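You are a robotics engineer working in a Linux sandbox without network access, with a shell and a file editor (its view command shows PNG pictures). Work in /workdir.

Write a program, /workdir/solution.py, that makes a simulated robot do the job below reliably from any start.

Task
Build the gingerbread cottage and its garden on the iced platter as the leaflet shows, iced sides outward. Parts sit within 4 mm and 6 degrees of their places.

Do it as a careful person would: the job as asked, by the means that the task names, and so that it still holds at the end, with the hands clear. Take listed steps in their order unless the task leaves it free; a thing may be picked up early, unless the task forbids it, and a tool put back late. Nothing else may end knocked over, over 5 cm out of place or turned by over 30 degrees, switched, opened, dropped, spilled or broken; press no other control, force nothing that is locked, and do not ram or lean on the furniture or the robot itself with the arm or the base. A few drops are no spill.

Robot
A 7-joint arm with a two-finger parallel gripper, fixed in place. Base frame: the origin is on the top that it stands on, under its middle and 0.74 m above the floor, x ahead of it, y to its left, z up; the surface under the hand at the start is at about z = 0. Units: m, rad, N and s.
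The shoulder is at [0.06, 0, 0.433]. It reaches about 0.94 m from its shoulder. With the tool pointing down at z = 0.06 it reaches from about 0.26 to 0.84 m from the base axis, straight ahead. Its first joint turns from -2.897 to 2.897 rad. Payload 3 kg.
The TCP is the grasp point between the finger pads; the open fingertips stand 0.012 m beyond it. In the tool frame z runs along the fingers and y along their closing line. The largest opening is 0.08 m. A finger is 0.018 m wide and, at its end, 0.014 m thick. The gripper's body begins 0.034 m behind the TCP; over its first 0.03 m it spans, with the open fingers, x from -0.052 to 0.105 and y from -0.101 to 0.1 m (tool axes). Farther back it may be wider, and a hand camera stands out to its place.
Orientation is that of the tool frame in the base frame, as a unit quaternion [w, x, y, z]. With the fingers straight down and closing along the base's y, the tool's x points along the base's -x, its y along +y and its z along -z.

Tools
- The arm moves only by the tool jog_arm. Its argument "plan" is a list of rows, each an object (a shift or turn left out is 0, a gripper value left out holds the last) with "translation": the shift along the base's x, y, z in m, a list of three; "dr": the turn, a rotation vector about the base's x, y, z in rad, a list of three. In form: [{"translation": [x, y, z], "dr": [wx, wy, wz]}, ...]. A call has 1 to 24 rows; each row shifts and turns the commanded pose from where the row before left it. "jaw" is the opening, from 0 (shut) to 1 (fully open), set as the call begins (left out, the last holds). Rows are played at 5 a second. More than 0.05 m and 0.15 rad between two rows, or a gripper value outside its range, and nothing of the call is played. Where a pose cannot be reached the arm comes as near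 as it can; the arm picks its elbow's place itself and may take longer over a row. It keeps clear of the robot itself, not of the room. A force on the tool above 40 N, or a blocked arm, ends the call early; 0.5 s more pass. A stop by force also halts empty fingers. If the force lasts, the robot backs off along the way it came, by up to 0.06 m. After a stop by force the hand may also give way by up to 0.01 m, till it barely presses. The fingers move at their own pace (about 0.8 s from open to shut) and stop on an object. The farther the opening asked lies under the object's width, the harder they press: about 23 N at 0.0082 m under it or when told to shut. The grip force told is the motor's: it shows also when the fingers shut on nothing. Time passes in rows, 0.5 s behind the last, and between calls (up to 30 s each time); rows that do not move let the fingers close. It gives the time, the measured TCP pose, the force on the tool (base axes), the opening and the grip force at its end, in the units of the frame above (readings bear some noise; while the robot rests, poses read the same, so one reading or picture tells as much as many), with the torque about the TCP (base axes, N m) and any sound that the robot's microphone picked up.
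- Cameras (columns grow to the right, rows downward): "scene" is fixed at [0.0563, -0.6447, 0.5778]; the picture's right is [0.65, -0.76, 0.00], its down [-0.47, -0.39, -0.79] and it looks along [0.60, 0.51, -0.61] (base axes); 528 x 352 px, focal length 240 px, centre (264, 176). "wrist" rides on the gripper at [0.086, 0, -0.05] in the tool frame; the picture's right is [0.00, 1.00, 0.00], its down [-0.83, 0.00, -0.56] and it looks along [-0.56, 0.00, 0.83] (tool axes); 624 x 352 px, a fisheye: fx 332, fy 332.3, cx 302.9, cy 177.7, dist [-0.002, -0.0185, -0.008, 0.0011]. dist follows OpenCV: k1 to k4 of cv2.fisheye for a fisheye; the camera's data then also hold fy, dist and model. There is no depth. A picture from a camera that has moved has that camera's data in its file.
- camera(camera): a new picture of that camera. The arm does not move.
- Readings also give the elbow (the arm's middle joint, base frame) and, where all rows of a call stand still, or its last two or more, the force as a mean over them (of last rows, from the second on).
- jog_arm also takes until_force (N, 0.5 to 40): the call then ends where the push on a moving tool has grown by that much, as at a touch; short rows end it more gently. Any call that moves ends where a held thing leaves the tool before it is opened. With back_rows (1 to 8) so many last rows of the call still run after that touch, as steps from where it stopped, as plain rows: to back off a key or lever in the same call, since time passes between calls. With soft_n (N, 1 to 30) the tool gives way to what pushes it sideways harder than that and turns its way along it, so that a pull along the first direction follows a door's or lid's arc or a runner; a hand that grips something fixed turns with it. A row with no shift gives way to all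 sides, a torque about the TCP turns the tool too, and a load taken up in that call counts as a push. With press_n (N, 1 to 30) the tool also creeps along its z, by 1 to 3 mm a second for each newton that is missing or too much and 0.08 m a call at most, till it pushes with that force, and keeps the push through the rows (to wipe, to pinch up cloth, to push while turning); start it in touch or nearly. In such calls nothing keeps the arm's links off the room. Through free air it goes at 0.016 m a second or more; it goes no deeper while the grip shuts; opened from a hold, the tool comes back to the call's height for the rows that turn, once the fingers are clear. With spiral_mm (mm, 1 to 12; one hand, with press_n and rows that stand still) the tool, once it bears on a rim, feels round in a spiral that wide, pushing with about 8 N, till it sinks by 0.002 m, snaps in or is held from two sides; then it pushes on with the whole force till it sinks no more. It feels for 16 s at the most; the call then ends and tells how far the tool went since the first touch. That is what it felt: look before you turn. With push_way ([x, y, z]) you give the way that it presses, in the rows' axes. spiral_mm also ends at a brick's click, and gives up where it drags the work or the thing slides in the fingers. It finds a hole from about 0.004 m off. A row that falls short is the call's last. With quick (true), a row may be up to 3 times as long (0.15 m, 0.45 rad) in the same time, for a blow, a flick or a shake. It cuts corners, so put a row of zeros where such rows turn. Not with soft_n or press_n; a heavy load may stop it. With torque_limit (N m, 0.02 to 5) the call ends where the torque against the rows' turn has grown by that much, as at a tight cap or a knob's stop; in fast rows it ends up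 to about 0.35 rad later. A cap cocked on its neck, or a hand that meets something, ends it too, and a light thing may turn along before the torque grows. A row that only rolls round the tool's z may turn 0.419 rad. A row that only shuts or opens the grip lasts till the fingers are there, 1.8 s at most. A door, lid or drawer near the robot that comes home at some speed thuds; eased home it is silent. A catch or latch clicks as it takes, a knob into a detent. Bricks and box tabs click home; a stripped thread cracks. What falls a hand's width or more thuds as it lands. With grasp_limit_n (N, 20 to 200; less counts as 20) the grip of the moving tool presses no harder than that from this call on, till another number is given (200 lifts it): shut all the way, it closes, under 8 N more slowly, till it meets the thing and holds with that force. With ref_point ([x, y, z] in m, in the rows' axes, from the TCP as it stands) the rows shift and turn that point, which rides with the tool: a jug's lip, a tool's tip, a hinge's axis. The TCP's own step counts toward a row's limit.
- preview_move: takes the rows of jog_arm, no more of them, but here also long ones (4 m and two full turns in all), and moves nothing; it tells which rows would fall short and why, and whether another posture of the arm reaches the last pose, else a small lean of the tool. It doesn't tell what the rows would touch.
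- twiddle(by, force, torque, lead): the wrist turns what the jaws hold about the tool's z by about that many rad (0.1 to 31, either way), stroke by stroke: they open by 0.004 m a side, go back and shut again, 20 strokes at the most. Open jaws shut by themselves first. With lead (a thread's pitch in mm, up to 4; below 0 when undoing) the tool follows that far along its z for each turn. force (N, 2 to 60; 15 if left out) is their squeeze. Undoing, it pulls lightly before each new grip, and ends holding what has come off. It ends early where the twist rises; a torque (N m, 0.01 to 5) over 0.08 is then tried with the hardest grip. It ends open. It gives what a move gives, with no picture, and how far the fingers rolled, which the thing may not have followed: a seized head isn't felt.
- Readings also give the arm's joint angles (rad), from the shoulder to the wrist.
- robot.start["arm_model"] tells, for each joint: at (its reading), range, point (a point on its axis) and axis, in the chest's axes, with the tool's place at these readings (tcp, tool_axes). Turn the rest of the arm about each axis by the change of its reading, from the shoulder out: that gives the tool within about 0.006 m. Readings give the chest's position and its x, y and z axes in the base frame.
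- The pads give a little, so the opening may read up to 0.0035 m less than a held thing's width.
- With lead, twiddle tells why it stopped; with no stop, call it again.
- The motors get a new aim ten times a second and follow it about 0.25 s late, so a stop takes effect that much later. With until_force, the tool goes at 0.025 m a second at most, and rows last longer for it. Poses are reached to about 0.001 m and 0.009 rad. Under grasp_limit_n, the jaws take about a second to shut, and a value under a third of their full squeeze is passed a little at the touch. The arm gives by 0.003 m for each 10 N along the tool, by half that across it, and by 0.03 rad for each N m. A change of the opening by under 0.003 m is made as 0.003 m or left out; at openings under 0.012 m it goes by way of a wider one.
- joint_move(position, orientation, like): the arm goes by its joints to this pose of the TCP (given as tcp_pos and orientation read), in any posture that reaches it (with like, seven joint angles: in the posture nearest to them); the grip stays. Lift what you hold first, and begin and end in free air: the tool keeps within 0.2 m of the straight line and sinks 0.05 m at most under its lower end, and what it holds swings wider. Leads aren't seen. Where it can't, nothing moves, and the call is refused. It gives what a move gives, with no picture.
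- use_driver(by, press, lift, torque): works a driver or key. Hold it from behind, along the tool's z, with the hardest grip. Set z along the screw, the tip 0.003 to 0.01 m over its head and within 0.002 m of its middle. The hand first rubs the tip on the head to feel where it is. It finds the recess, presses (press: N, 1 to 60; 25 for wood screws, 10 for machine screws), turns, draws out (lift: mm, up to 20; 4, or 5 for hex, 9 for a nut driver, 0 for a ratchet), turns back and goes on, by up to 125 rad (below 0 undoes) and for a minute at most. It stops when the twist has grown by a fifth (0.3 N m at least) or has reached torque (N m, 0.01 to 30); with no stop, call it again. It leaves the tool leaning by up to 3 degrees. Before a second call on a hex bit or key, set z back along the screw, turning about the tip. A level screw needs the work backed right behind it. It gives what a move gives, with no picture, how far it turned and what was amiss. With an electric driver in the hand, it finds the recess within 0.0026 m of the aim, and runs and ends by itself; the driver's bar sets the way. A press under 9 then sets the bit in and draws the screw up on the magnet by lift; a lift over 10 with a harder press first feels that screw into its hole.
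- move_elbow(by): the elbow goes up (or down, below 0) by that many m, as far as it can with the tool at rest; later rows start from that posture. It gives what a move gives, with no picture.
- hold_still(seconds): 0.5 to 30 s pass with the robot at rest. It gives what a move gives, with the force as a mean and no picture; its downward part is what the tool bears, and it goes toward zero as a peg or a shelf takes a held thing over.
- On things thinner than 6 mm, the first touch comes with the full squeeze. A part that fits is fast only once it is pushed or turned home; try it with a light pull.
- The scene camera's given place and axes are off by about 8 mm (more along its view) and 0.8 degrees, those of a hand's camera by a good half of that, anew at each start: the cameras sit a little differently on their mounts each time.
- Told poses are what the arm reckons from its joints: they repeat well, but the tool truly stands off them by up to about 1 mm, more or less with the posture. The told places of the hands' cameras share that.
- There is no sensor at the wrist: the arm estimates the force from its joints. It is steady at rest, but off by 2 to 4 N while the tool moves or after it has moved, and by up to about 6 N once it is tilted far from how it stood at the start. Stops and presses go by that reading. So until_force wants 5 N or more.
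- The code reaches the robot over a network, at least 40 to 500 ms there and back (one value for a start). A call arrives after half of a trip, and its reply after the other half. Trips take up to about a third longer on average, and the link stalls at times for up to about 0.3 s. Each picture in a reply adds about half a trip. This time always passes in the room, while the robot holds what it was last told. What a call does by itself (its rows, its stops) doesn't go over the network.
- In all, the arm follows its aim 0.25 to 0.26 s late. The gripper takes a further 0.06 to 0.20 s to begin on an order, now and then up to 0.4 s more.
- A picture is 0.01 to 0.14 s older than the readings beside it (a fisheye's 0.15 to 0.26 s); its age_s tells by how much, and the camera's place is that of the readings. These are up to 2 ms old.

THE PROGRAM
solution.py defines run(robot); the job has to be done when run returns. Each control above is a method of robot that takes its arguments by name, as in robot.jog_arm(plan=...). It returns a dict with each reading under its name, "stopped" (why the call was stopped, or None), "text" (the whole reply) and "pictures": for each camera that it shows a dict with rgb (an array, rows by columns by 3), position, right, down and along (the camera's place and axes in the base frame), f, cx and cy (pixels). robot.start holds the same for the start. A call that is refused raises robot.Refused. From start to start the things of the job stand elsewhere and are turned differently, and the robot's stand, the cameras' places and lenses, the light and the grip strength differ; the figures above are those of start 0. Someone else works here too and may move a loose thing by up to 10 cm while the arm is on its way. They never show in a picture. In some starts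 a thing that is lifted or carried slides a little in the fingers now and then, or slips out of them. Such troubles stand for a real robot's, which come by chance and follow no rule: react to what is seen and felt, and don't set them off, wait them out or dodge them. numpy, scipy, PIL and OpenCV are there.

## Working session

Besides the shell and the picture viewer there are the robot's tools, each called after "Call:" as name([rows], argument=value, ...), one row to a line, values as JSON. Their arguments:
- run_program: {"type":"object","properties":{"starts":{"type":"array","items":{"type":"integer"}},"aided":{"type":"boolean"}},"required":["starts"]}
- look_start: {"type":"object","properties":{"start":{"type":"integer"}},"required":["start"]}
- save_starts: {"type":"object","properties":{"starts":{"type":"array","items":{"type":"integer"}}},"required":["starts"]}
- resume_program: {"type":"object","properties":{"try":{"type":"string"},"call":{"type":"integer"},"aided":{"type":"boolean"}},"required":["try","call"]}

Start 0 reads:
t: 0.0
tcp_pos: [0.377, 0.2999, 0.2662]
orientation: [0.0, -0.001, 1.0, 0.0]
wrist_force: [0.0, 0.0, 0.0]
wrist_torque: [0.0, 0.0, 0.0]
opening: 0.0799
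gripper_force: 0.1
joint angles: [0.733, -0.035, 0.024, 2.606, 0.002, 0.571, 0.754]
elbow: [0.112, 0.0489, 0.7518]
chest position: [-0.0, 0.0001, 0.4329]
chest axes: [[1.0, 0.0, 0.0], [0.0, 1.0, 0.0], [0.0, 0.0, 1.0]]
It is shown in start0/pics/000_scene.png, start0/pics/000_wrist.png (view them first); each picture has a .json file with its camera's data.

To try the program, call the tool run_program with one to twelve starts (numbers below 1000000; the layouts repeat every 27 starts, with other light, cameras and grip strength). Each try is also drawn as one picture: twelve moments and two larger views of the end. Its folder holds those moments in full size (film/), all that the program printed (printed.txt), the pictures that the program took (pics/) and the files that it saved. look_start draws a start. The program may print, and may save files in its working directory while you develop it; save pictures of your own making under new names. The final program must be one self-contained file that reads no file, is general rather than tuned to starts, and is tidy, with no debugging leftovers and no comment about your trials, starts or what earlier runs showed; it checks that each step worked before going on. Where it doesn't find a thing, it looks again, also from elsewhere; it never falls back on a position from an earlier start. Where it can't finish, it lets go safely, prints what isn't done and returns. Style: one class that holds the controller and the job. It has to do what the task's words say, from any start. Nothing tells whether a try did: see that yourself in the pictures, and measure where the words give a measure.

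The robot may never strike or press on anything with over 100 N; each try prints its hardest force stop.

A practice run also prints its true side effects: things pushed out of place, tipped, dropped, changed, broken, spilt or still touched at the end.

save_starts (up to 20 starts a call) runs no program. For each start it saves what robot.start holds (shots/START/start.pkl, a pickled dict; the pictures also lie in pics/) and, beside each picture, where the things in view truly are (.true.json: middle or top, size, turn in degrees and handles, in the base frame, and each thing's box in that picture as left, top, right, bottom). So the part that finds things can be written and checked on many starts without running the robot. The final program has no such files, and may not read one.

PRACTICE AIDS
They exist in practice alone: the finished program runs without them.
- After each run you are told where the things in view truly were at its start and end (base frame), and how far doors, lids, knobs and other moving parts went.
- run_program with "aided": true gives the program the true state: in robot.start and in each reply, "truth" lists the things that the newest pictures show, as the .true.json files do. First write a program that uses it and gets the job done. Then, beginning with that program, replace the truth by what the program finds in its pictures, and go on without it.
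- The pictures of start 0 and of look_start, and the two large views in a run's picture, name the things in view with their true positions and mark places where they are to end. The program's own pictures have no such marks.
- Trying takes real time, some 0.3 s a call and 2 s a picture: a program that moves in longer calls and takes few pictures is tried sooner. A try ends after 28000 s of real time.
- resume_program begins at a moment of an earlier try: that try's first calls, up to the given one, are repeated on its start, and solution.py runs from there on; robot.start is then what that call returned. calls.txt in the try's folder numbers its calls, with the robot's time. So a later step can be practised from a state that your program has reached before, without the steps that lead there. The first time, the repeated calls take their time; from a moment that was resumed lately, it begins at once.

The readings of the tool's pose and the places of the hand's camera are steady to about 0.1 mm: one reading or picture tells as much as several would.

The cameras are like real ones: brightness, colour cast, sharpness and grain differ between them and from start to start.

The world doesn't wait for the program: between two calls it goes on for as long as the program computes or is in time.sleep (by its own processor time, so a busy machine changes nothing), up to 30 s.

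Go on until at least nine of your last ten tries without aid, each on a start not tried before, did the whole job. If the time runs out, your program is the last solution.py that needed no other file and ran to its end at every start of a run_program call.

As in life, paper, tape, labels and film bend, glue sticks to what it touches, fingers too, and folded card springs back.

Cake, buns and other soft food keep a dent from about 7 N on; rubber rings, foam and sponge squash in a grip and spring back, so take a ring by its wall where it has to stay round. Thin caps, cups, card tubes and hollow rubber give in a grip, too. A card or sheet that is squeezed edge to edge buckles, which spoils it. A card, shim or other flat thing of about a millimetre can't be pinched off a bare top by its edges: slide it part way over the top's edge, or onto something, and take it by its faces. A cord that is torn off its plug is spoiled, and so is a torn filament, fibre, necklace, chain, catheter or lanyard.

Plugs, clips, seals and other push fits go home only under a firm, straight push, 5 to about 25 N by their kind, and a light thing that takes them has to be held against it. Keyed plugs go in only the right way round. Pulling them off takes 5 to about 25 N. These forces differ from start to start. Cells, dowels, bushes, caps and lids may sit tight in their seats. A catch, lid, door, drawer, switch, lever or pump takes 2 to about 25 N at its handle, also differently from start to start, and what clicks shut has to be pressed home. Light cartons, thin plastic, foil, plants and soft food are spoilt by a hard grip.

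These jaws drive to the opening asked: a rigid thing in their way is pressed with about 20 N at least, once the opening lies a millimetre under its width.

```bash
cd /workdir; ls -laR . | head -50; cat start0/pics/*.json; nproc; free -g; python3 -c "import cv2, numpy, scipy; print(cv2.__version__, numpy.__version__, scipy.__version__)"
```

```text
.:
total 16
drwxr-xr-x  4 agent agent 4096 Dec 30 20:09 .
drwxr-xr-x 22 root  root  4096 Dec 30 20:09 ..
drwxr-xr-x  2 agent agent 4096 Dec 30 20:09 pics
drwxr-xr-x  3 agent agent 4096 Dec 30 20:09 start0

./pics:
total 8
drwxr-xr-x 2 agent agent 4096 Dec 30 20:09 .
drwxr-xr-x 4 agent agent 4096 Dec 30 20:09 ..

./start0:
total 12
drwxr-xr-x 3 agent agent 4096 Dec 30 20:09 .
drwxr-xr-x 4 agent agent 4096 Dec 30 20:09 ..
drwxr-xr-x 2 agent agent 4096 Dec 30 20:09 pics

./start0/pics:
total 588
drwxr-xr-x 2 agent agent   4096 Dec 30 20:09 .
drwxr-xr-x 3 agent agent   4096 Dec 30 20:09 ..
-rw-r--r-- 1 agent agent    198 Jan  1  1970 000_scene.json
-rw-r--r-- 1 agent agent 290511 Jan  1  1970 000_scene.png
-rw-r--r-- 1 agent agent    271 Jan  1  1970 000_wrist.json
-rw-r--r-- 1 agent agent 292077 Jan  1  1970 000_wrist.png
{"position": [0.0563, -0.6447, 0.5778], "right": [0.647, -0.7625, 0.0], "down": [-0.4652, -0.3948, -0.7923], "along": [0.6041, 0.5126, -0.6101], "f": 239.8, "cx": 264.0, "cy": 176.0, "age_s": 0.095}{"position": [0.2899, 0.2991, 0.3157], "right": [-0.0023, 1.0, 0.0002], "down": [0.8265, 0.0018, 0.5629], "along": [0.5629, 0.0015, -0.8265], "f": 332.0, "cx": 302.9, "cy": 177.7, "fy": 332.3, "dist": [-0.002, -0.0185, -0.008, 0.0011], "model": "fisheye", "age_s": 0.247}2
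               total        used        free      shared  buff/cache   available
Mem:               3           0           3           0           0           3
Swap:              0           0           0
4.12.0 2.3.5 1.16.1
```

View /workdir/start0/pics/000_scene.png

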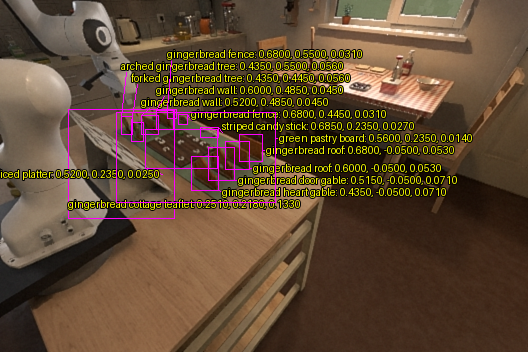

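View /workdir/start0/pics/000_wrist.png

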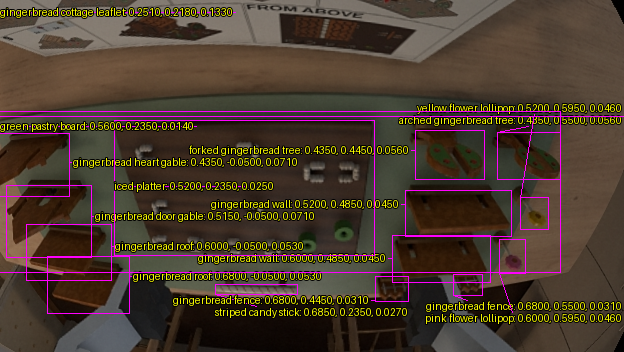

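Call:
save_starts(starts=[0,1,2,3,4,5,6,7,8,9,10,11,12,13,14,15,16,17,18,19])

```text
shots/0: start.pkl, pics/000_scene.true.json, pics/000_wrist.true.json
shots/1: start.pkl, pics/000_scene.true.json, pics/000_wrist.true.json
shots/2: start.pkl, pics/000_scene.true.json, pics/000_wrist.true.json
shots/3: start.pkl, pics/000_scene.true.json, pics/000_wrist.true.json
shots/4: start.pkl, pics/000_scene.true.json, pics/000_wrist.true.json
shots/5: start.pkl, pics/000_scene.true.json, pics/000_wrist.true.json
shots/6: start.pkl, pics/000_scene.true.json, pics/000_wrist.true.json
shots/7: start.pkl, pics/000_scene.true.json, pics/000_wrist.true.json
shots/8: start.pkl, pics/000_scene.true.json, pics/000_wrist.true.json
shots/9: start.pkl, pics/000_scene.true.json, pics/000_wrist.true.json
shots/10: start.pkl, pics/000_scene.true.json, pics/000_wrist.true.json
shots/11: start.pkl, pics/000_scene.true.json, pics/000_wrist.true.json
shots/12: start.pkl, pics/000_scene.true.json, pics/000_wrist.true.json
shots/13: start.pkl, pics/000_scene.true.json, pics/000_wrist.true.json
shots/14: start.pkl, pics/000_scene.true.json, pics/000_wrist.true.json
shots/15: start.pkl, pics/000_scene.true.json, pics/000_wrist.true.json
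shots/16: start.pkl, pics/000_scene.true.json, pics/000_wrist.true.json
shots/17: start.pkl, pics/000_scene.true.json, pics/000_wrist.true.json
shots/18: start.pkl, pics/000_scene.true.json, pics/000_wrist.true.json
shots/19: start.pkl, pics/000_scene.true.json, pics/000_wrist.true.json
```

Call:
look_start(start=1)

```text
t: 0.0
tcp_pos: [0.3393, 0.277, 0.3173]
orientation: [0.0, 0.0, 1.0, 0.0]
wrist_force: [0.0, 0.0, 0.0]
wrist_torque: [0.0, 0.0, 0.0]
opening: 0.0801
gripper_force: 0.1
joint angles: [0.752, -0.284, 0.03, 2.709, 0.014, 0.717, 0.77]
elbow: [0.0509, -0.0049, 0.7591]
chest position: [-0.0001, 0.0, 0.433]
chest axes: [[1.0, 0.0004, 0.0], [-0.0004, 1.0, 0.0], [0.0, 0.0, 1.0]]
pictures: runs/002_start1/pics/000_scene.png, runs/002_start1/pics/000_wrist.png
```

```bash
cd /workdir; ls -R shots/0 runs; cat shots/0/pics/000_wrist.true.json; echo; cat shots/0/pics/000_scene.true.json; python3 -c "
import pickle
d=pickle.load(open('shots/0/start.pkl','rb'))
for k,v in d.items():
    if k=='pictures':
        for c,p in v.items(): print(c,{a:(b if a!='rgb' else b.shape) for a,b in p.items()})
    else: print(k,v)
"
```

```text
runs:
002_start1

runs/002_start1:
pics

runs/002_start1/pics:
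000_scene.json
000_scene.png
000_wrist.json
000_wrist.png

shots/0:
pics
start.pkl

shots/0/pics:
000_scene.json
000_scene.png
000_scene.true.json
000_wrist.json
000_wrist.png
000_wrist.true.json
{"time_s": 0.0, "things": [{"name": "gingerbread door gable", "centre": [0.515, -0.05, 0.071], "size": [0.141, 0.008, 0.118], "yaw": 90.0, "tilt": 0, "foot_top_z": [0.012, 0.13], "box": [6, 185, 91, 257]}, {"name": "gingerbread heart gable", "centre": [0.435, -0.05, 0.071], "size": [0.141, 0.008, 0.118], "yaw": 90.0, "tilt": 0, "foot_top_z": [0.012, 0.13], "box": [-15, 133, 69, 196]}, {"name": "gingerbread wall", "centre": [0.52, 0.485, 0.045], "size": [0.116, 0.008, 0.066], "yaw": 90.0, "tilt": 0, "foot_top_z": [0.012, 0.078], "box": [405, 190, 511, 236]}, {"name": "gingerbread wall", "centre": [0.6, 0.485, 0.045], "size": [0.116, 0.008, 0.066], "yaw": 90.0, "tilt": 0, "foot_top_z": [0.012, 0.078], "box": [392, 235, 490, 282]}, {"name": "gingerbread roof", "centre": [0.6, -0.05, 0.053], "size": [0.12, 0.008, 0.081], "yaw": 90.0, "tilt": 0, "foot_top_z": [0.012, 0.093], "box": [26, 224, 111, 280]}, {"name": "gingerbread roof", "centre": [0.68, -0.05, 0.053], "size": [0.12, 0.008, 0.081], "yaw": 90.0, "tilt": 0, "foot_top_z": [0.012, 0.093], "box": [47, 256, 129, 313]}, {"name": "striped candy stick", "centre": [0.685, 0.235, 0.027], "size": [0.012, 0.012, 0.12], "yaw": 179.0, "tilt": 90, "foot_top_z": [0.021, 0.033], "box": [215, 284, 297, 294]}, {"name": "forked gingerbread tree", "centre": [0.435, 0.445, 0.056], "size": [0.056, 0.008, 0.087], "yaw": 90.0, "tilt": 0, "foot_top_z": [0.012, 0.099], "box": [415, 130, 484, 179]}, {"name": "arched gingerbread tree", "centre": [0.435, 0.55, 0.056], "size": [0.056, 0.008, 0.087], "yaw": 90.0, "tilt": 0, "foot_top_z": [0.012, 0.099], "box":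 [497, 132, 560, 179]}, {"name": "gingerbread fence", "centre": [0.68, 0.445, 0.031], "size": [0.06, 0.008, 0.038], "yaw": 90.0, "tilt": 0, "foot_top_z": [0.012, 0.05], "box": [375, 276, 408, 301]}, {"name": "gingerbread fence", "centre": [0.68, 0.55, 0.031], "size": [0.06, 0.008, 0.038], "yaw": 90.0, "tilt": 0, "foot_top_z": [0.012, 0.05], "box": [453, 274, 482, 295]}, {"name": "yellow flower lollipop", "centre": [0.52, 0.595, 0.046], "size": [0.026, 0.008, 0.068], "yaw": 90.0, "tilt": 0, "foot_top_z": [0.012, 0.08], "box": [520, 197, 548, 229]}, {"name": "pink flower lollipop", "centre": [0.6, 0.595, 0.046], "size": [0.026, 0.008, 0.068], "yaw": 90.0, "tilt": 0, "foot_top_z": [0.012, 0.08], "box": [499, 239, 525, 273]}, {"name": "gingerbread cottage leaflet", "centre": [0.251, 0.218, 0.133], "size": [0.42, 0.193, 0.265], "yaw": 85.0, "tilt": 0, "foot_top_z": [0.0, 0.265], "box": [-52, -95, 658, 116]}, {"name": "iced platter", "centre": [0.52, 0.235, 0.025], "size": [0.28, 0.19, 0.026], "yaw": 90.0, "tilt": 0, "foot_top_z": [0.012, 0.038], "box": [114, 120, 374, 255]}, {"name": "green pastry board", "centre": [0.56, 0.235, 0.014], "size": [0.78, 0.32, 0.028], "yaw": 90.0, "tilt": 0, "foot_top_z": [0.0, 0.028], "box": [-7, 111, 560, 272]}]}
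{"time_s": 0.0, "things": [{"name": "gingerbread door gable", "centre": [0.515, -0.05, 0.071], "size": [0.141, 0.008, 0.118], "yaw": 90.0, "tilt": 0, "foot_top_z": [0.012, 0.13], "box": [208, 147, 234, 180]}, {"name": "gingerbread heart gable", "centre": [0.435, -0.05, 0.071], "size": [0.141, 0.008, 0.118], "yaw": 90.0, "tilt": 0, "foot_top_z": [0.012, 0.13], "box": [191, 156, 218, 190]}, {"name": "gingerbread wall", "centre": [0.52, 0.485, 0.045], "size": [0.116, 0.008, 0.066], "yaw": 90.0, "tilt": 0, "foot_top_z": [0.012, 0.078], "box": [141, 115, 158, 134]}, {"name": "gingerbread wall", "centre": [0.6, 0.485, 0.045], "size": [0.116, 0.008, 0.066], "yaw": 90.0, "tilt": 0, "foot_top_z": [0.012, 0.078], "box": [156, 110, 173, 129]}, {"name": "gingerbread roof", "centre": [0.6, -0.05, 0.053], "size": [0.12, 0.008, 0.081], "yaw": 90.0, "tilt": 0, "foot_top_z": [0.012, 0.093], "box": [225, 141, 249, 169]}, {"name": "gingerbread roof", "centre": [0.68, -0.05, 0.053], "size": [0.12, 0.008, 0.081], "yaw": 90.0, "tilt": 0, "foot_top_z": [0.012, 0.093], "box": [239, 134, 262, 161]}, {"name": "striped candy stick", "centre": [0.685, 0.235, 0.027], "size": [0.012, 0.012, 0.12], "yaw": 179.0, "tilt": 90, "foot_top_z": [0.021, 0.033], "box": [200, 127, 218, 137]}, {"name": "forked gingerbread tree", "centre": [0.435, 0.445, 0.056], "size": [0.056, 0.008, 0.087], "yaw": 90.0, "tilt": 0, "foot_top_z": [0.012, 0.099], "box": [131, 122, 143, 141]}, {"name": "arched gingerbread tree", "centre": [0.435, 0.55, 0.056], "size": [0.056, 0.008, 0.087], "yaw": 90.0, "tilt": 0, "foot_top_z": [0.012, 0.099], "box": [121, 116, 132, 134]}, {"name": "gingerbread fence", "centre": [0.68, 0.445, 0.031], "size": [0.06, 0.008, 0.038], "yaw": 90.0, "tilt": 0, "foot_top_z": [0.012, 0.05], "box": [178, 114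, 187, 124]}, {"name": "gingerbread fence", "centre": [0.68, 0.55, 0.031], "size": [0.06, 0.008, 0.038], "yaw": 90.0, "tilt": 0, "foot_top_z": [0.012, 0.05], "box": [167, 109, 176, 118]}, {"name": "yellow flower lollipop", "centre": [0.52, 0.595, 0.046], "size": [0.026, 0.008, 0.068], "yaw": 90.0, "tilt": 0, "foot_top_z": [0.012, 0.08]}, {"name": "pink flower lollipop", "centre": [0.6, 0.595, 0.046], "size": [0.026, 0.008, 0.068], "yaw": 90.0, "tilt": 0, "foot_top_z": [0.012, 0.08]}, {"name": "gingerbread cottage leaflet", "centre": [0.251, 0.218, 0.133], "size": [0.42, 0.193, 0.265], "yaw": 85.0, "tilt": 0, "foot_top_z": [0.0, 0.265], "box": [68, 109, 174, 218]}, {"name": "iced platter", "centre": [0.52, 0.235, 0.025], "size": [0.28, 0.19, 0.026], "yaw": 90.0, "tilt": 0, "foot_top_z": [0.012, 0.038], "box": [145, 129, 217, 168]}, {"name": "green pastry board", "centre": [0.56, 0.235, 0.014], "size": [0.78, 0.32, 0.028], "yaw": 90.0, "tilt": 0, "foot_top_z": [0.0, 0.028], "box": [116, 112, 275, 202]}]}stopped None
text t: 0.0
tcp_pos: [0.377, 0.2999, 0.2662]
orientation: [0.0, -0.001, 1.0, 0.0]
wrist_force: [0.0, 0.0, 0.0]
wrist_torque: [0.0, 0.0, 0.0]
opening: 0.0799
gripper_force: 0.1
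joint angles: [0.733, -0.035, 0.024, 2.606, 0.002, 0.571, 0.754]
elbow: [0.112, 0.0489, 0.7518]
chest position: [-0.0, 0.0001, 0.4329]
chest axes: [[1.0, 0.0, 0.0], [0.0, 1.0, 0.0], [0.0, 0.0, 1.0]]
t 0.0
tcp_pos [0.377, 0.2999, 0.2662]
orientation [0.0, -0.001, 1.0, 0.0]
wrist_force [0.0, 0.0, 0.0]
wrist_torque [0.0, 0.0, 0.0]
opening 0.0799
gripper_force 0.1
joint angles [0.733, -0.035, 0.024, 2.606, 0.002, 0.571, 0.754]
elbow [0.112, 0.0489, 0.7518]
chest position [-0.0, 0.0001, 0.4329]
chest axes [[1.0, 0.0, 0.0], [0.0, 1.0, 0.0], [0.0, 0.0, 1.0]]
scene {'position': array([ 0.0563, -0.6447,  0.5778]), 'right': array([ 0.647 , -0.7625,  0.    ]), 'down': array([-0.4652, -0.3948, -0.7923]), 'along': array([ 0.6041,  0.5126, -0.6101]), 'f': 239.8, 'cx': 264.0, 'cy': 176.0, 'age_s': 0.095, 'rgb': (352, 528, 3)}
wrist {'position': array([0.2899, 0.2991, 0.3157]), 'right': array([-2.3e-03,  1.0e+00,  2.0e-04]), 'down': array([0.8265, 0.0018, 0.5629]), 'along': array([ 0.5629,  0.0015, -0.8265]), 'f': 332.0, 'cx': 302.9, 'cy': 177.7, 'fy': 332.3, 'dist': array([-0.002 , -0.0185, -0.008 ,  0.0011]), 'model': 'fisheye', 'age_s': 0.247, 'rgb': (352, 624, 3)}
arm_model {'at': [0.73339, -0.03456, 0.02461, 2.60543, 0.00105, 0.57002, 0.75468], 'range': [[-2.86234, 2.86234], [-1.72788, 1.72788], [-2.86234, 2.86234], [0.10472, 3.03687], [-2.86234, 2.86234], [-0.57596, 3.12414], [-3.64774, 2.07694]], 'point': [[0.06, 0.0, 0.0], [0.06, 0.0, 0.0], [0.0519, -0.0073, 0.3158], [0.1118, 0.0494, 0.3187], [0.313, 0.2395, 0.0401], [0.313, 0.2395, 0.0401], [0.3771, 0.3, -0.0668]], 'axis': [[0.0, 0.0, 1.0], [-0.6694, 0.7429, 0.0], [-0.0257, -0.0232, 0.9994], [-0.6874, 0.7263, -0.0008], [0.3928, 0.3708, -0.8415], [-0.6868, 0.7269, -0.0003], [0.0007, 0.0003, -1.0]], 'slides': [False, False, False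, False, False, False, False], 'tcp': [0.3771, 0.3, -0.1668], 'tool_axes': [[-1.0, -0.0024, -0.0007], [-0.0024, 1.0, 0.0003], [0.0007, 0.0003, -1.0]]}
```

View /workdir/runs/002_start1/pics/000_wrist.png

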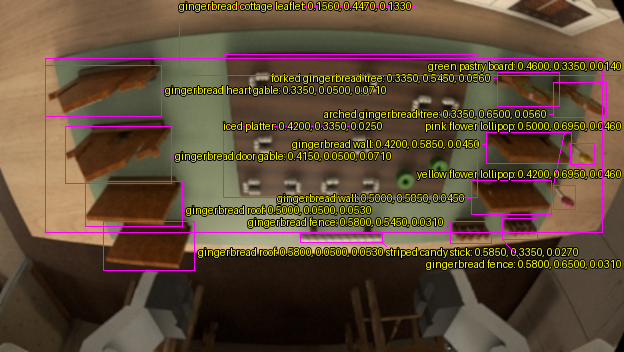

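```bash
cd /workdir; cat > tab.py <<'E'
import json,pickle,sys,glob,os
for s in sorted(int(x) for x in os.listdir('shots')):
    d=pickle.load(open(f'shots/{s}/start.pkl','rb'))
    th={}
    for c in ('scene','wrist'):
        T=json.load(open(f'shots/{s}/pics/000_{c}.true.json'))['things']
        for t in T: th[(t['name'],tuple(t['centre']))]=t
    print('START',s,d['tcp_pos'],d['orientation'],d['pictures']['scene']['position'],d['pictures']['scene']['f'],d['pictures']['wrist']['f'])
    if len(sys.argv)>1:
        for t in th.values(): print('    ',t['name'],t['centre'],t['size'],t['yaw'],t['tilt'])
    else:
        for t in th.values():
            if t['name'] in('iced platter','green pastry board','gingerbread cottage leaflet'): print('    ',t['name'],t['centre'],t['size'],t['yaw'],t['tilt'])
E
python3 tab.py
python3 - <<'E'
import pickle,cv2,numpy as np
for name in ('wrist','scene'):
    ims=[pickle.load(open(f'/workdir/shots/{s}/start.pkl','rb'))['pictures'][name]['rgb'] for s in range(12)]
    h=max(i.shape[0] for i in ims); w=max(i.shape[1] for i in ims)
    ims=[np.pad(i,((0,h-i.shape[0]),(0,w-i.shape[1]),(0,0))) for i in ims]
    cv2.imwrite(f'/workdir/m_{name}.png',np.vstack([np.hstack(ims[i*3:i*3+3]) for i in range(4)])[:,:,::-1])
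E
```

```text
START 0 [0.377, 0.2999, 0.2662] [0.0, -0.001, 1.0, 0.0] [ 0.0563 -0.6447  0.5778] 239.8 332.0
     gingerbread cottage leaflet [0.251, 0.218, 0.133] [0.42, 0.193, 0.265] 85.0 0
     iced platter [0.52, 0.235, 0.025] [0.28, 0.19, 0.026] 90.0 0
     green pastry board [0.56, 0.235, 0.014] [0.78, 0.32, 0.028] 90.0 0
START 1 [0.3393, 0.277, 0.3173] [0.0, 0.0, 1.0, 0.0] [0.0564 0.6466 0.5766] 247.6 332.0
     iced platter [0.42, 0.335, 0.025] [0.28, 0.19, 0.026] 90.0 0
     green pastry board [0.46, 0.335, 0.014] [0.78, 0.32, 0.028] 90.0 0
     gingerbread cottage leaflet [0.156, 0.447, 0.133] [0.42, 0.193, 0.265] 89.0 0
START 2 [0.4756, 0.1495, 0.3222] [0.0, 0.001, 1.0, -0.001] [ 0.2266 -0.4935  0.5793] 235.6 332.0
     iced platter [0.52, 0.185, 0.025] [0.28, 0.19, 0.026] 90.0 0
     gingerbread cottage leaflet [0.252, 0.15, 0.133] [0.42, 0.193, 0.265] 93.0 0
     green pastry board [0.56, 0.185, 0.014] [0.78, 0.32, 0.028] 90.0 0
START 3 [0.5195, 0.1956, 0.3434] [0.0, 0.0, 1.0, 0.0] [ 0.0506 -0.6405  0.7399] 225.8 332.0
     iced platter [0.52, 0.185, 0.025] [0.28, 0.19, 0.026] 90.0 0
     green pastry board [0.56, 0.185, 0.014] [0.78, 0.32, 0.028] 90.0 0
     gingerbread cottage leaflet [0.277, 0.251, 0.133] [0.42, 0.193, 0.265] 90.0 0
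START 4 [0.4799, -0.0733, 0.3376] [0.001, -0.001, 1.0, 0.0] [0.402  0.492  0.7377] 204.7 332.0
     iced platter [0.498, -0.096, 0.025] [0.28, 0.19, 0.026] 45.0 0
     green pastry board [0.527, -0.124, 0.014] [0.78, 0.32, 0.028] 45.0 0
     gingerbread cottage leaflet [0.333, 0.111, 0.133] [0.42, 0.193, 0.265] 45.0 0
START 5 [0.4729, -0.1077, 0.2836] [0.0, 0.001, 1.0, 0.0] [ 0.399  -0.4941  0.5756] 235.9 332.0
     iced platter [0.498, -0.096, 0.025] [0.28, 0.19, 0.026] 45.0 0
     green pastry board [0.527, -0.124, 0.014] [0.78, 0.32, 0.028] 45.0 0
     gingerbread cottage leaflet [0.349, 0.106, 0.133] [0.42, 0.193, 0.265] 47.0 0
START 6 [0.4235, -0.2369, 0.2877] [0.0, 0.001, 1.0, 0.0] [0.4008 0.4925 0.7368] 219.3 332.0
     iced platter [0.498, -0.096, 0.025] [0.28, 0.19, 0.026] 45.0 0
     green pastry board [0.527, -0.124, 0.014] [0.78, 0.32, 0.028] 45.0 0
     gingerbread cottage leaflet [0.342, 0.129, 0.133] [0.42, 0.193, 0.265] 44.0 0
START 7 [0.5134, 0.2229, 0.2842] [0.001, -0.001, 1.0, 0.0] [ 0.0489 -0.4928  0.7366] 242.5 332.0
     iced platter [0.42, 0.335, 0.025] [0.28, 0.19, 0.026] 90.0 0
     green pastry board [0.46, 0.335, 0.014] [0.78, 0.32, 0.028] 90.0 0
     gingerbread cottage leaflet [0.145, 0.401, 0.133] [0.42, 0.193, 0.265] 87.0 0
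START 8 [0.4496, -0.1146, 0.3187] [0.0, 0.0, 1.0, 0.0] [0.0576 0.6483 0.7371] 234.1 332.0
     iced platter [0.52, 0.185, 0.025] [0.28, 0.19, 0.026] 90.0 0
     gingerbread cottage leaflet [0.252, 0.195, 0.133] [0.42, 0.193, 0.265] 86.0 0
     green pastry board [0.56, 0.185, 0.014] [0.78, 0.32, 0.028] 90.0 0
START 9 [0.5589, -0.0211, 0.28] [0.001, -0.001, 1.0, 0.0] [ 0.2224 -0.4913  0.5787] 214.6 332.0
     iced platter [0.47, 0.285, 0.025] [0.28, 0.19, 0.026] 90.0 0
     green pastry board [0.51, 0.285, 0.014] [0.78, 0.32, 0.028] 90.0 0
START 10 [0.1529, 0.4487, 0.3105] [0.0, 0.0, 1.0, 0.0] [0.2197 0.6458 0.7345] 263.6 332.0
     gingerbread cottage leaflet [0.261, 0.221, 0.133] [0.42, 0.193, 0.265] 89.0 0
START 11 [0.4755, 0.0972, 0.2969] [0.0, 0.0, 1.0, 0.0] [ 0.2185 -0.6425  0.577 ] 208.6 332.0
     iced platter [0.52, 0.185, 0.025] [0.28, 0.19, 0.026] 90.0 0
     green pastry board [0.56, 0.185, 0.014] [0.78, 0.32, 0.028] 90.0 0
     gingerbread cottage leaflet [0.244, 0.232, 0.133] [0.42, 0.193, 0.265] 92.0 0
START 12 [0.4668, 0.1317, 0.357] [0.0, 0.001, 1.0, 0.0] [ 0.3975 -0.6433  0.7365] 253.4 332.0
     gingerbread cottage leaflet [0.337, 0.128, 0.133] [0.42, 0.193, 0.265] 45.0 0
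     iced platter [0.498, -0.096, 0.025] [0.28, 0.19, 0.026] 45.0 0
     green pastry board [0.527, -0.124, 0.014] [0.78, 0.32, 0.028] 45.0 0
START 13 [0.2757, 0.4803, 0.3208] [0.0, 0.0, 1.0, 0.0] [ 0.0524 -0.6419  0.7379] 272.6 332.0
     gingerbread cottage leaflet [0.264, 0.172, 0.133] [0.42, 0.193, 0.265] 94.0 0
START 14 [0.4734, -0.1053, 0.3316] [0.0, 0.0, 1.0, 0.0] [ 0.222  -0.4907  0.5797] 250.9 332.0
START 15 [0.5181, 0.2116, 0.3589] [-0.001, 0.001, 1.0, 0.0] [ 0.2163 -0.6419  0.7386] 190.0 332.0
     iced platter [0.52, 0.185, 0.025] [0.28, 0.19, 0.026] 90.0 0
     green pastry board [0.56, 0.185, 0.014] [0.78, 0.32, 0.028] 90.0 0
     gingerbread cottage leaflet [0.271, 0.313, 0.133] [0.42, 0.193, 0.265] 87.0 0
START 16 [0.4694, -0.1205, 0.2879] [-0.001, 0.002, 1.0, 0.001] [0.2286 0.6481 0.5784] 176.9 332.0
     iced platter [0.52, 0.185, 0.025] [0.28, 0.19, 0.026] 90.0 0
     green pastry board [0.56, 0.185, 0.014] [0.78, 0.32, 0.028] 90.0 0
START 17 [0.471, 0.1163, 0.3315] [0.002, 0.0, 1.0, -0.001] [ 0.054  -0.4927  0.7378] 228.5 332.0
     gingerbread cottage leaflet [0.271, 0.233, 0.133] [0.42, 0.193, 0.265] 87.0 0
     iced platter [0.52, 0.235, 0.025] [0.28, 0.19, 0.026] 90.0 0
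     green pastry board [0.56, 0.235, 0.014] [0.78, 0.32, 0.028] 90.0 0
START 18 [0.2275, 0.5102, 0.2564] [0.0, -0.002, 1.0, -0.001] [0.2234 0.4978 0.7344] 259.0 332.0
     gingerbread cottage leaflet [0.257, 0.219, 0.133] [0.42, 0.193, 0.265] 90.0 0
START 19 [0.526, -0.1647, 0.277] [0.0, 0.0, 1.0, 0.0] [0.2255 0.4955 0.5764] 245.4 332.0
     gingerbread cottage leaflet [0.266, 0.112, 0.133] [0.42, 0.193, 0.265] 89.0 0
     iced platter [0.52, 0.185, 0.025] [0.28, 0.19, 0.026] 90.0 0
     green pastry board [0.56, 0.185, 0.014] [0.78, 0.32, 0.028] 90.0 0
```

View /workdir/m_wrist.png

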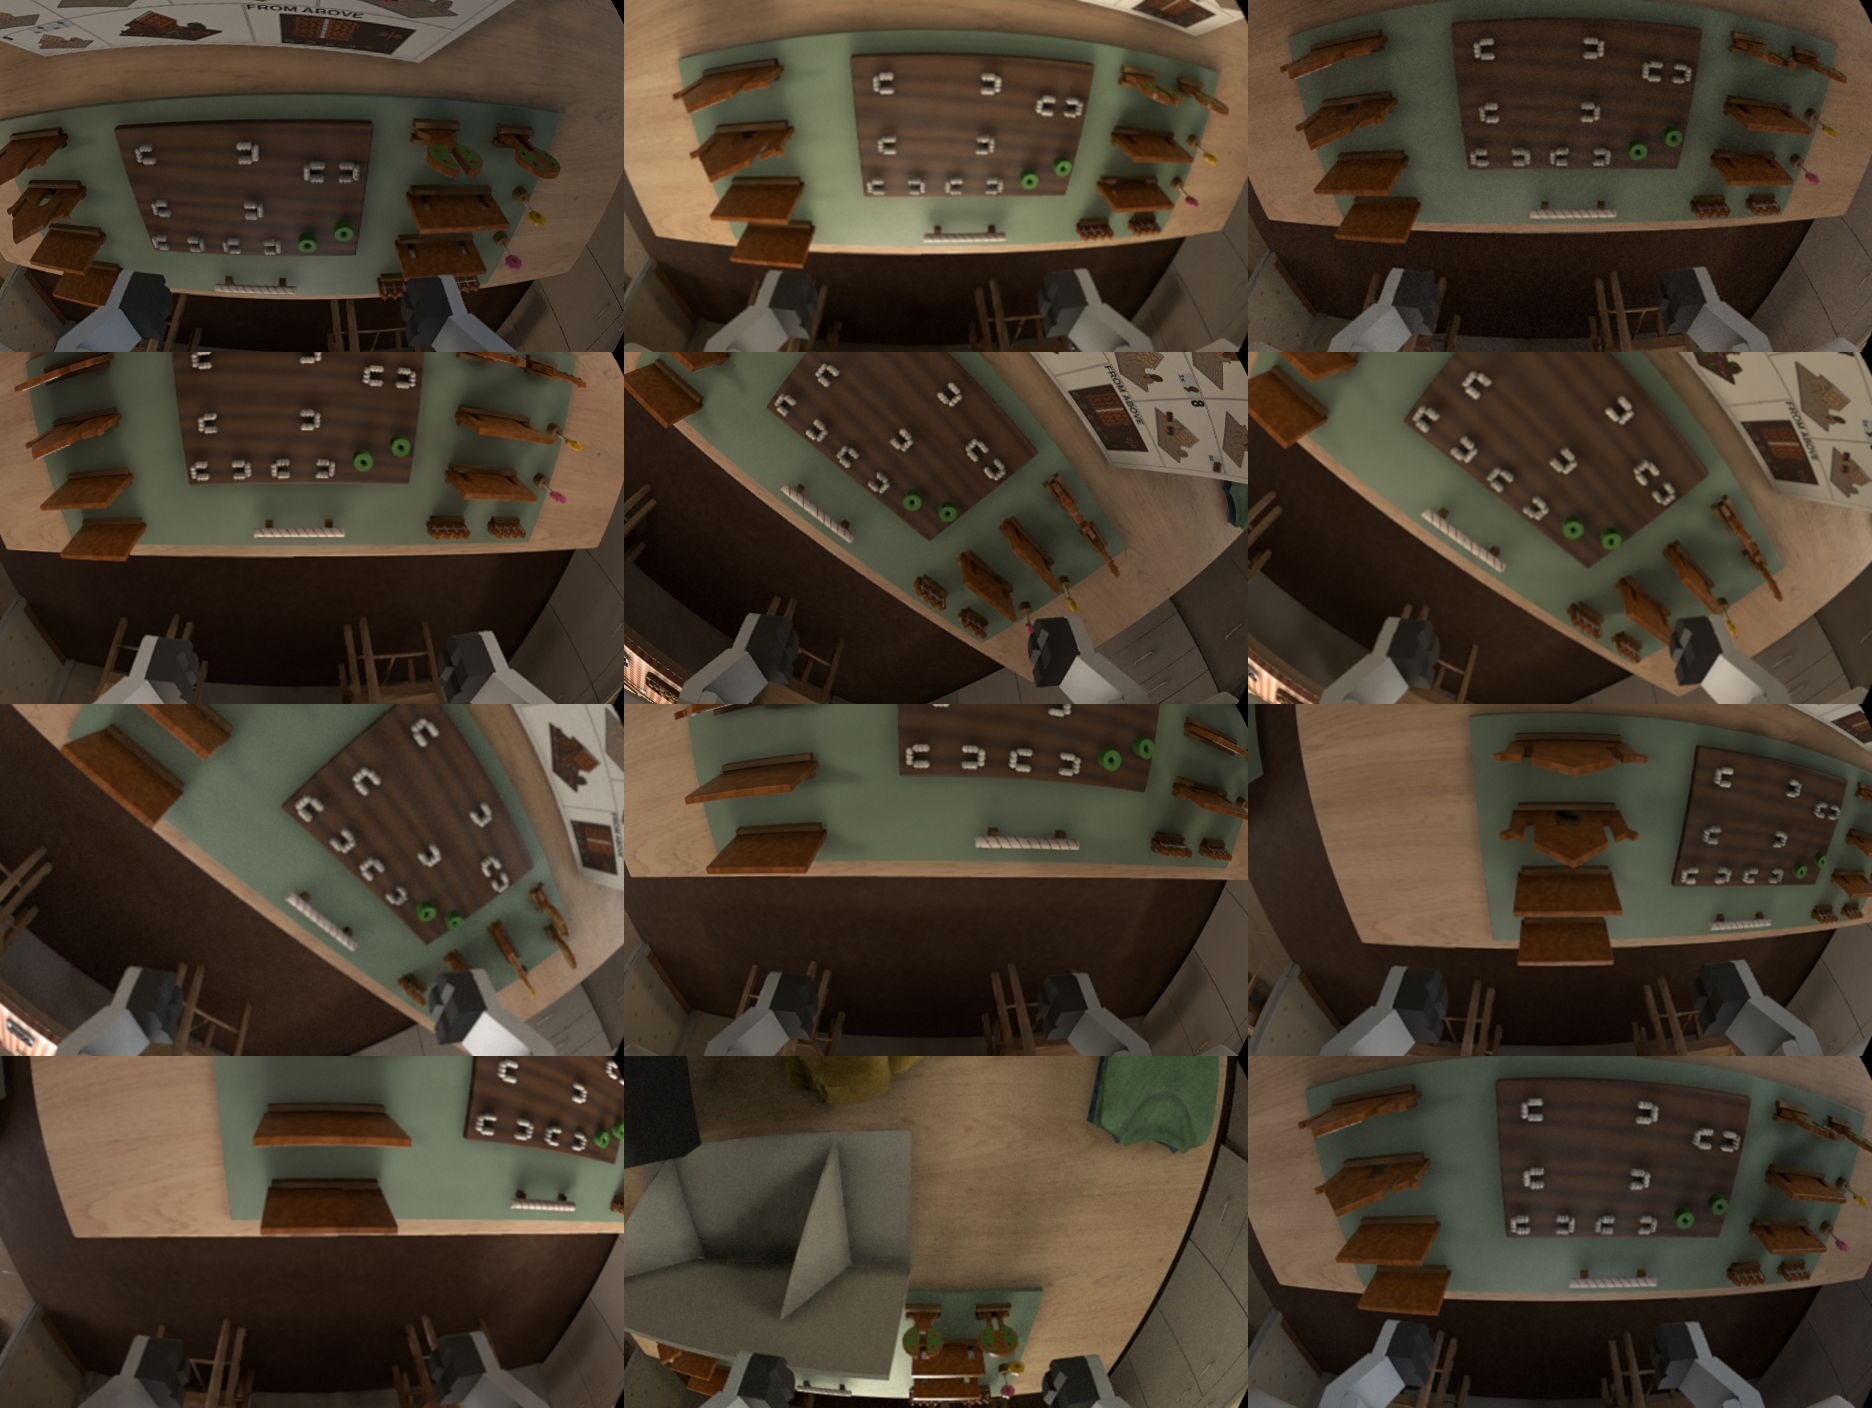

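View /workdir/m_scene.png

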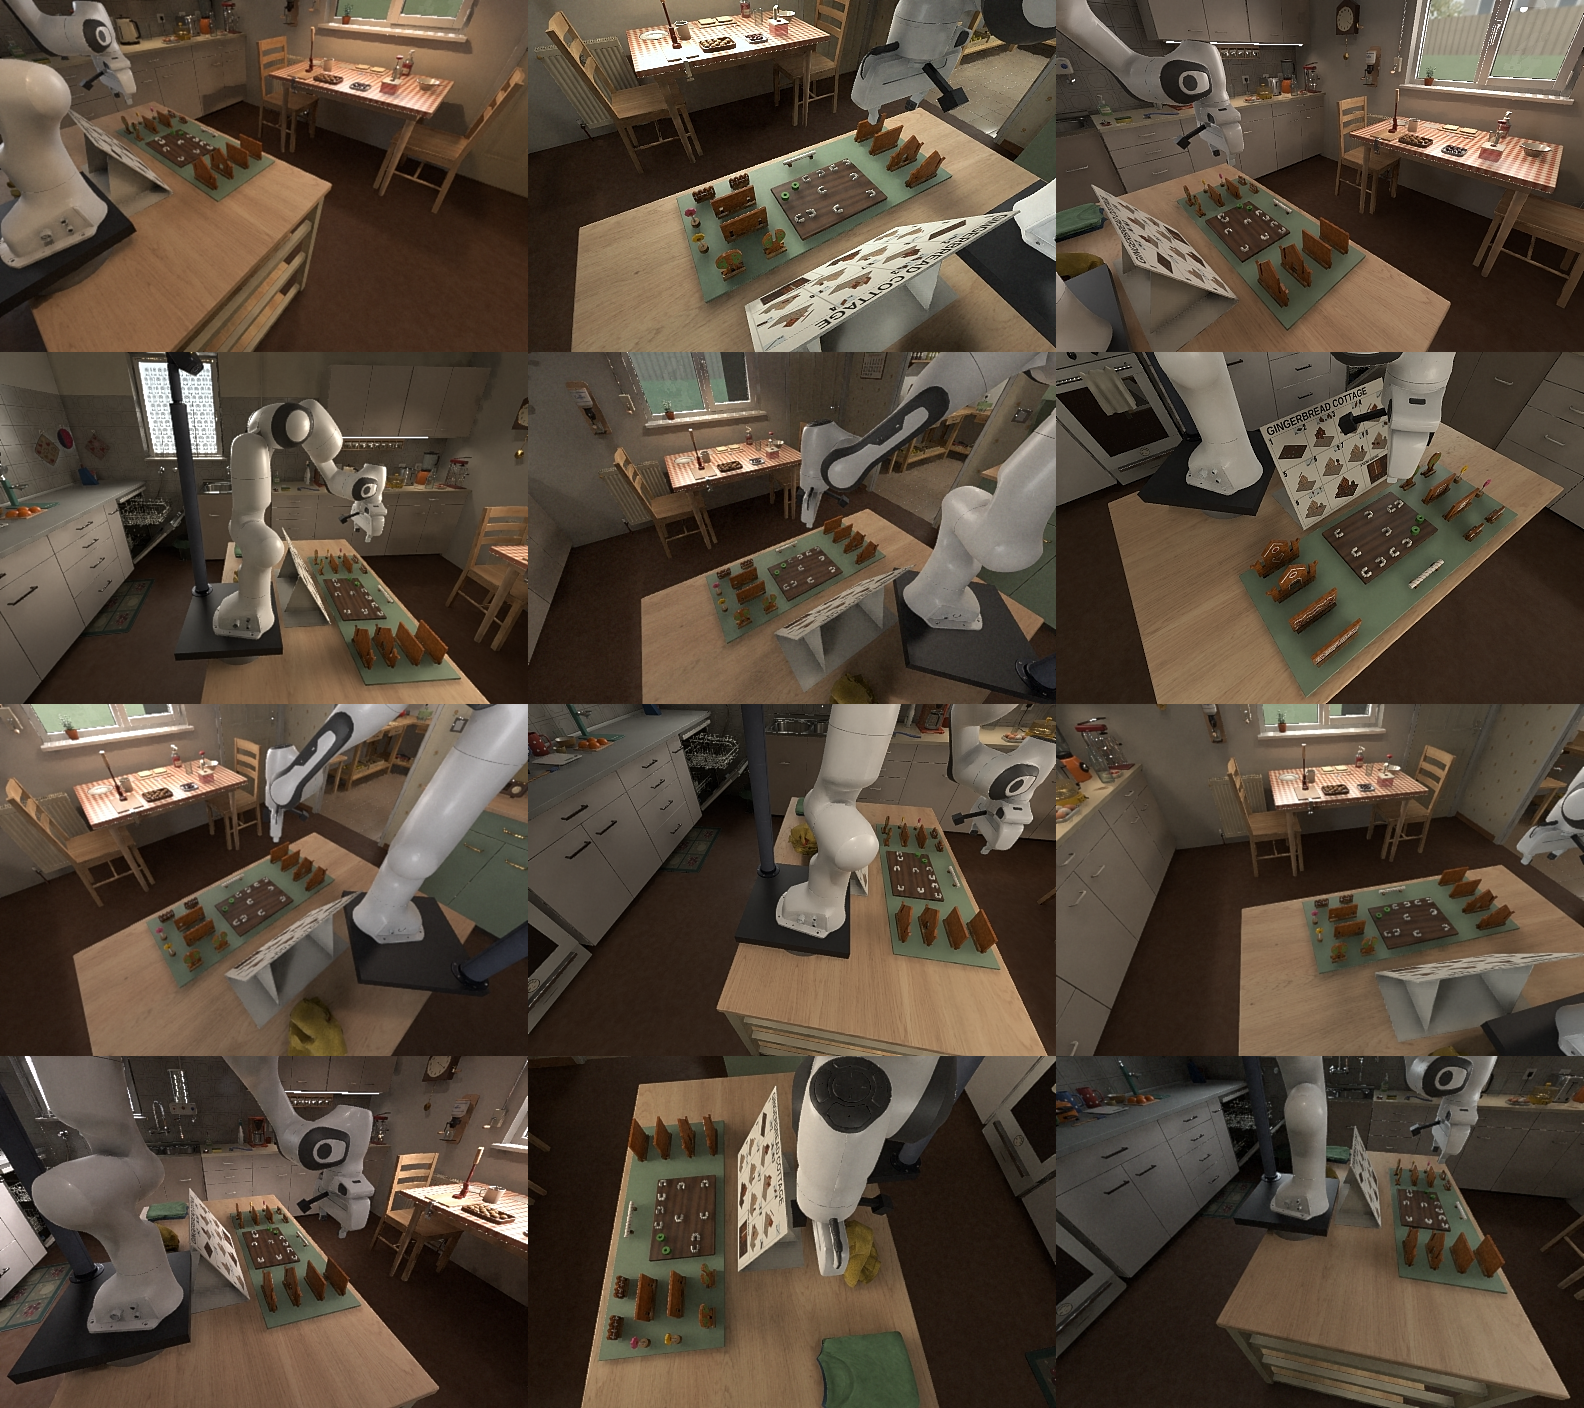

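Call:
save_starts(starts=[20,21,22,23,24,25,26,27,28,29,30,31,32,33,34,35,36,37,38,39])

```text
shots/20: start.pkl, pics/000_scene.true.json, pics/000_wrist.true.json
shots/21: start.pkl, pics/000_scene.true.json, pics/000_wrist.true.json
shots/22: start.pkl, pics/000_scene.true.json, pics/000_wrist.true.json
shots/23: start.pkl, pics/000_scene.true.json, pics/000_wrist.true.json
shots/24: start.pkl, pics/000_scene.true.json, pics/000_wrist.true.json
shots/25: start.pkl, pics/000_scene.true.json, pics/000_wrist.true.json
shots/26: start.pkl, pics/000_scene.true.json, pics/000_wrist.true.json
shots/27: start.pkl, pics/000_scene.true.json, pics/000_wrist.true.json
shots/28: start.pkl, pics/000_scene.true.json, pics/000_wrist.true.json
shots/29: start.pkl, pics/000_scene.true.json, pics/000_wrist.true.json
shots/30: start.pkl, pics/000_scene.true.json, pics/000_wrist.true.json
shots/31: start.pkl, pics/000_scene.true.json, pics/000_wrist.true.json
shots/32: start.pkl, pics/000_scene.true.json, pics/000_wrist.true.json
shots/33: start.pkl, pics/000_scene.true.json, pics/000_wrist.true.json
shots/34: start.pkl, pics/000_scene.true.json, pics/000_wrist.true.json
shots/35: start.pkl, pics/000_scene.true.json, pics/000_wrist.true.json
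shots/36: start.pkl, pics/000_scene.true.json, pics/000_wrist.true.json
shots/37: start.pkl, pics/000_scene.true.json, pics/000_wrist.true.json
shots/38: start.pkl, pics/000_scene.true.json, pics/000_wrist.true.json
shots/39: start.pkl, pics/000_scene.true.json, pics/000_wrist.true.json
```

```bash
cd /workdir; cat > tab2.py <<'E'
import json,pickle,sys,glob,os,numpy as np
for s in sorted(int(x) for x in os.listdir('shots')):
    d=pickle.load(open(f'shots/{s}/start.pkl','rb'))
    th={}
    for c in ('scene','wrist'):
        T=json.load(open(f'shots/{s}/pics/000_{c}.true.json'))['things']
        for t in T: th[(t['name'],tuple(t['centre']))]=t
    P=[t for t in th.values() if t['name']=='iced platter']
    if not P:
        print(s,'no platter',d['tcp_pos'],[(t['name'],t['centre'],t['yaw']) for t in th.values()][:4]); continue
    P=P[0]; a=np.radians(P['yaw']-90); R=np.array([[np.cos(a),np.sin(a)],[-np.sin(a),np.cos(a)]])
    out=[]
    for t in sorted(th.values(),key=lambda t:t['name']):
        q=R@(np.array(t['centre'][:2])-P['centre'][:2])
        out.append(f"{t['name'].replace('gingerbread ','').replace(' ','')[:7]}({q[0]*1000:.0f},{q[1]*1000:.0f},{t['yaw']-P['yaw']:.0f})")
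    print(s,d['tcp_pos'],P['centre'],P['yaw'],' '.join(out))
E
python3 tab2.py
```

```text
0 [0.377, 0.2999, 0.2662] [0.52, 0.235, 0.025] 90.0 archedt(-85,315,0) forkedt(-85,210,0) cottage(-269,-17,-5) doorgab(-5,-285,0) fence(160,210,0) fence(160,315,0) heartga(-85,-285,0) roof(80,-285,0) roof(160,-285,0) wall(0,250,0) wall(80,250,0) greenpa(40,0,0) icedpla(0,0,0) pinkflo(80,360,0) striped(165,0,89) yellowf(0,360,0)
1 [0.3393, 0.277, 0.3173] [0.42, 0.335, 0.025] 90.0 archedt(-85,315,0) forkedt(-85,210,0) cottage(-264,112,-1) doorgab(-5,-285,0) fence(160,210,0) fence(160,315,0) heartga(-85,-285,0) roof(80,-285,0) roof(160,-285,0) wall(0,250,0) wall(80,250,0) greenpa(40,0,0) icedpla(0,0,0) pinkflo(80,360,0) striped(165,0,89) yellowf(0,360,0)
2 [0.4756, 0.1495, 0.3222] [0.52, 0.185, 0.025] 90.0 archedt(-85,315,0) forkedt(-85,210,0) cottage(-268,-35,3) doorgab(-5,-285,0) fence(160,210,0) fence(160,315,0) heartga(-85,-285,0) roof(80,-285,0) roof(160,-285,0) wall(0,250,0) wall(80,250,0) greenpa(40,0,0) icedpla(0,0,0) pinkflo(80,360,0) striped(165,0,89) yellowf(0,360,0)
3 [0.5195, 0.1956, 0.3434] [0.52, 0.185, 0.025] 90.0 archedt(-85,315,0) forkedt(-85,210,0) cottage(-243,66,0) doorgab(-5,-285,0) fence(160,210,0) fence(160,315,0) heartga(-85,-285,0) roof(80,-285,0) roof(160,-285,0) wall(0,250,0) wall(80,250,0) greenpa(40,0,0) icedpla(0,0,0) pinkflo(80,360,0) striped(165,0,89) yellowf(0,360,0)
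4 [0.4799, -0.0733, 0.3376] [0.498, -0.096, 0.025] 45.0 archedt(-85,315,0) forkedt(-85,211,0) cottage(-263,30,0) doorgab(-5,-285,0) fence(160,211,0) fence(160,315,0) heartga(-85,-284,0) roof(80,-285,0) roof(160,-284,0) wall(0,250,0) wall(80,251,0) greenpa(40,1,0) icedpla(0,0,0) pinkflo(81,361,0) striped(165,1,89) yellowf(0,361,0)
5 [0.4729, -0.1077, 0.2836] [0.498, -0.096, 0.025] 45.0 archedt(-85,315,0) forkedt(-85,211,0) cottage(-248,37,2) doorgab(-5,-285,0) fence(160,211,0) fence(160,315,0) heartga(-85,-284,0) roof(80,-285,0) roof(160,-284,0) wall(0,250,0) wall(80,251,0) greenpa(40,1,0) icedpla(0,0,0) pinkflo(81,361,0) striped(165,1,89) yellowf(0,361,0)
6 [0.4235, -0.2369, 0.2877] [0.498, -0.096, 0.025] 45.0 archedt(-85,315,0) forkedt(-85,211,0) cottage(-269,49,-1) doorgab(-5,-285,0) fence(160,211,0) fence(160,315,0) heartga(-85,-284,0) roof(80,-285,0) roof(160,-284,0) wall(0,250,0) wall(80,251,0) greenpa(40,1,0) icedpla(0,0,0) pinkflo(81,361,0) striped(165,1,89) yellowf(0,361,0)
7 [0.5134, 0.2229, 0.2842] [0.42, 0.335, 0.025] 90.0 archedt(-85,315,0) forkedt(-85,210,0) cottage(-275,66,-3) doorgab(-5,-285,0) fence(160,210,0) fence(160,315,0) heartga(-85,-285,0) roof(80,-285,0) roof(160,-285,0) wall(0,250,0) wall(80,250,0) greenpa(40,0,0) icedpla(0,0,0) pinkflo(80,360,0) striped(165,0,89) yellowf(0,360,0)
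8 [0.4496, -0.1146, 0.3187] [0.52, 0.185, 0.025] 90.0 archedt(-85,315,0) forkedt(-85,210,0) cottage(-268,10,-4) doorgab(-5,-285,0) fence(160,210,0) fence(160,315,0) heartga(-85,-285,0) roof(80,-285,0) roof(160,-285,0) wall(0,250,0) wall(80,250,0) greenpa(40,0,0) icedpla(0,0,0) pinkflo(80,360,0) striped(165,0,89) yellowf(0,360,0)
9 [0.5589, -0.0211, 0.28] [0.47, 0.285, 0.025] 90.0 archedt(-85,315,0) forkedt(-85,210,0) doorgab(-5,-285,0) fence(160,210,0) fence(160,315,0) heartga(-85,-285,0) roof(80,-285,0) roof(160,-285,0) wall(0,250,0) wall(80,250,0) greenpa(40,0,0) icedpla(0,0,0) striped(165,0,89)Traceback (most recent call last):
  File "/workdir/tab2.py", line 10, in <module>
    print(s,'no platter',d['tcp_pos'],[(t['name'],t['centre'],t['yaw']) for t in th.values()][:4]); continue
                                                              ~^^^^^^^
KeyError: 'yaw'
```

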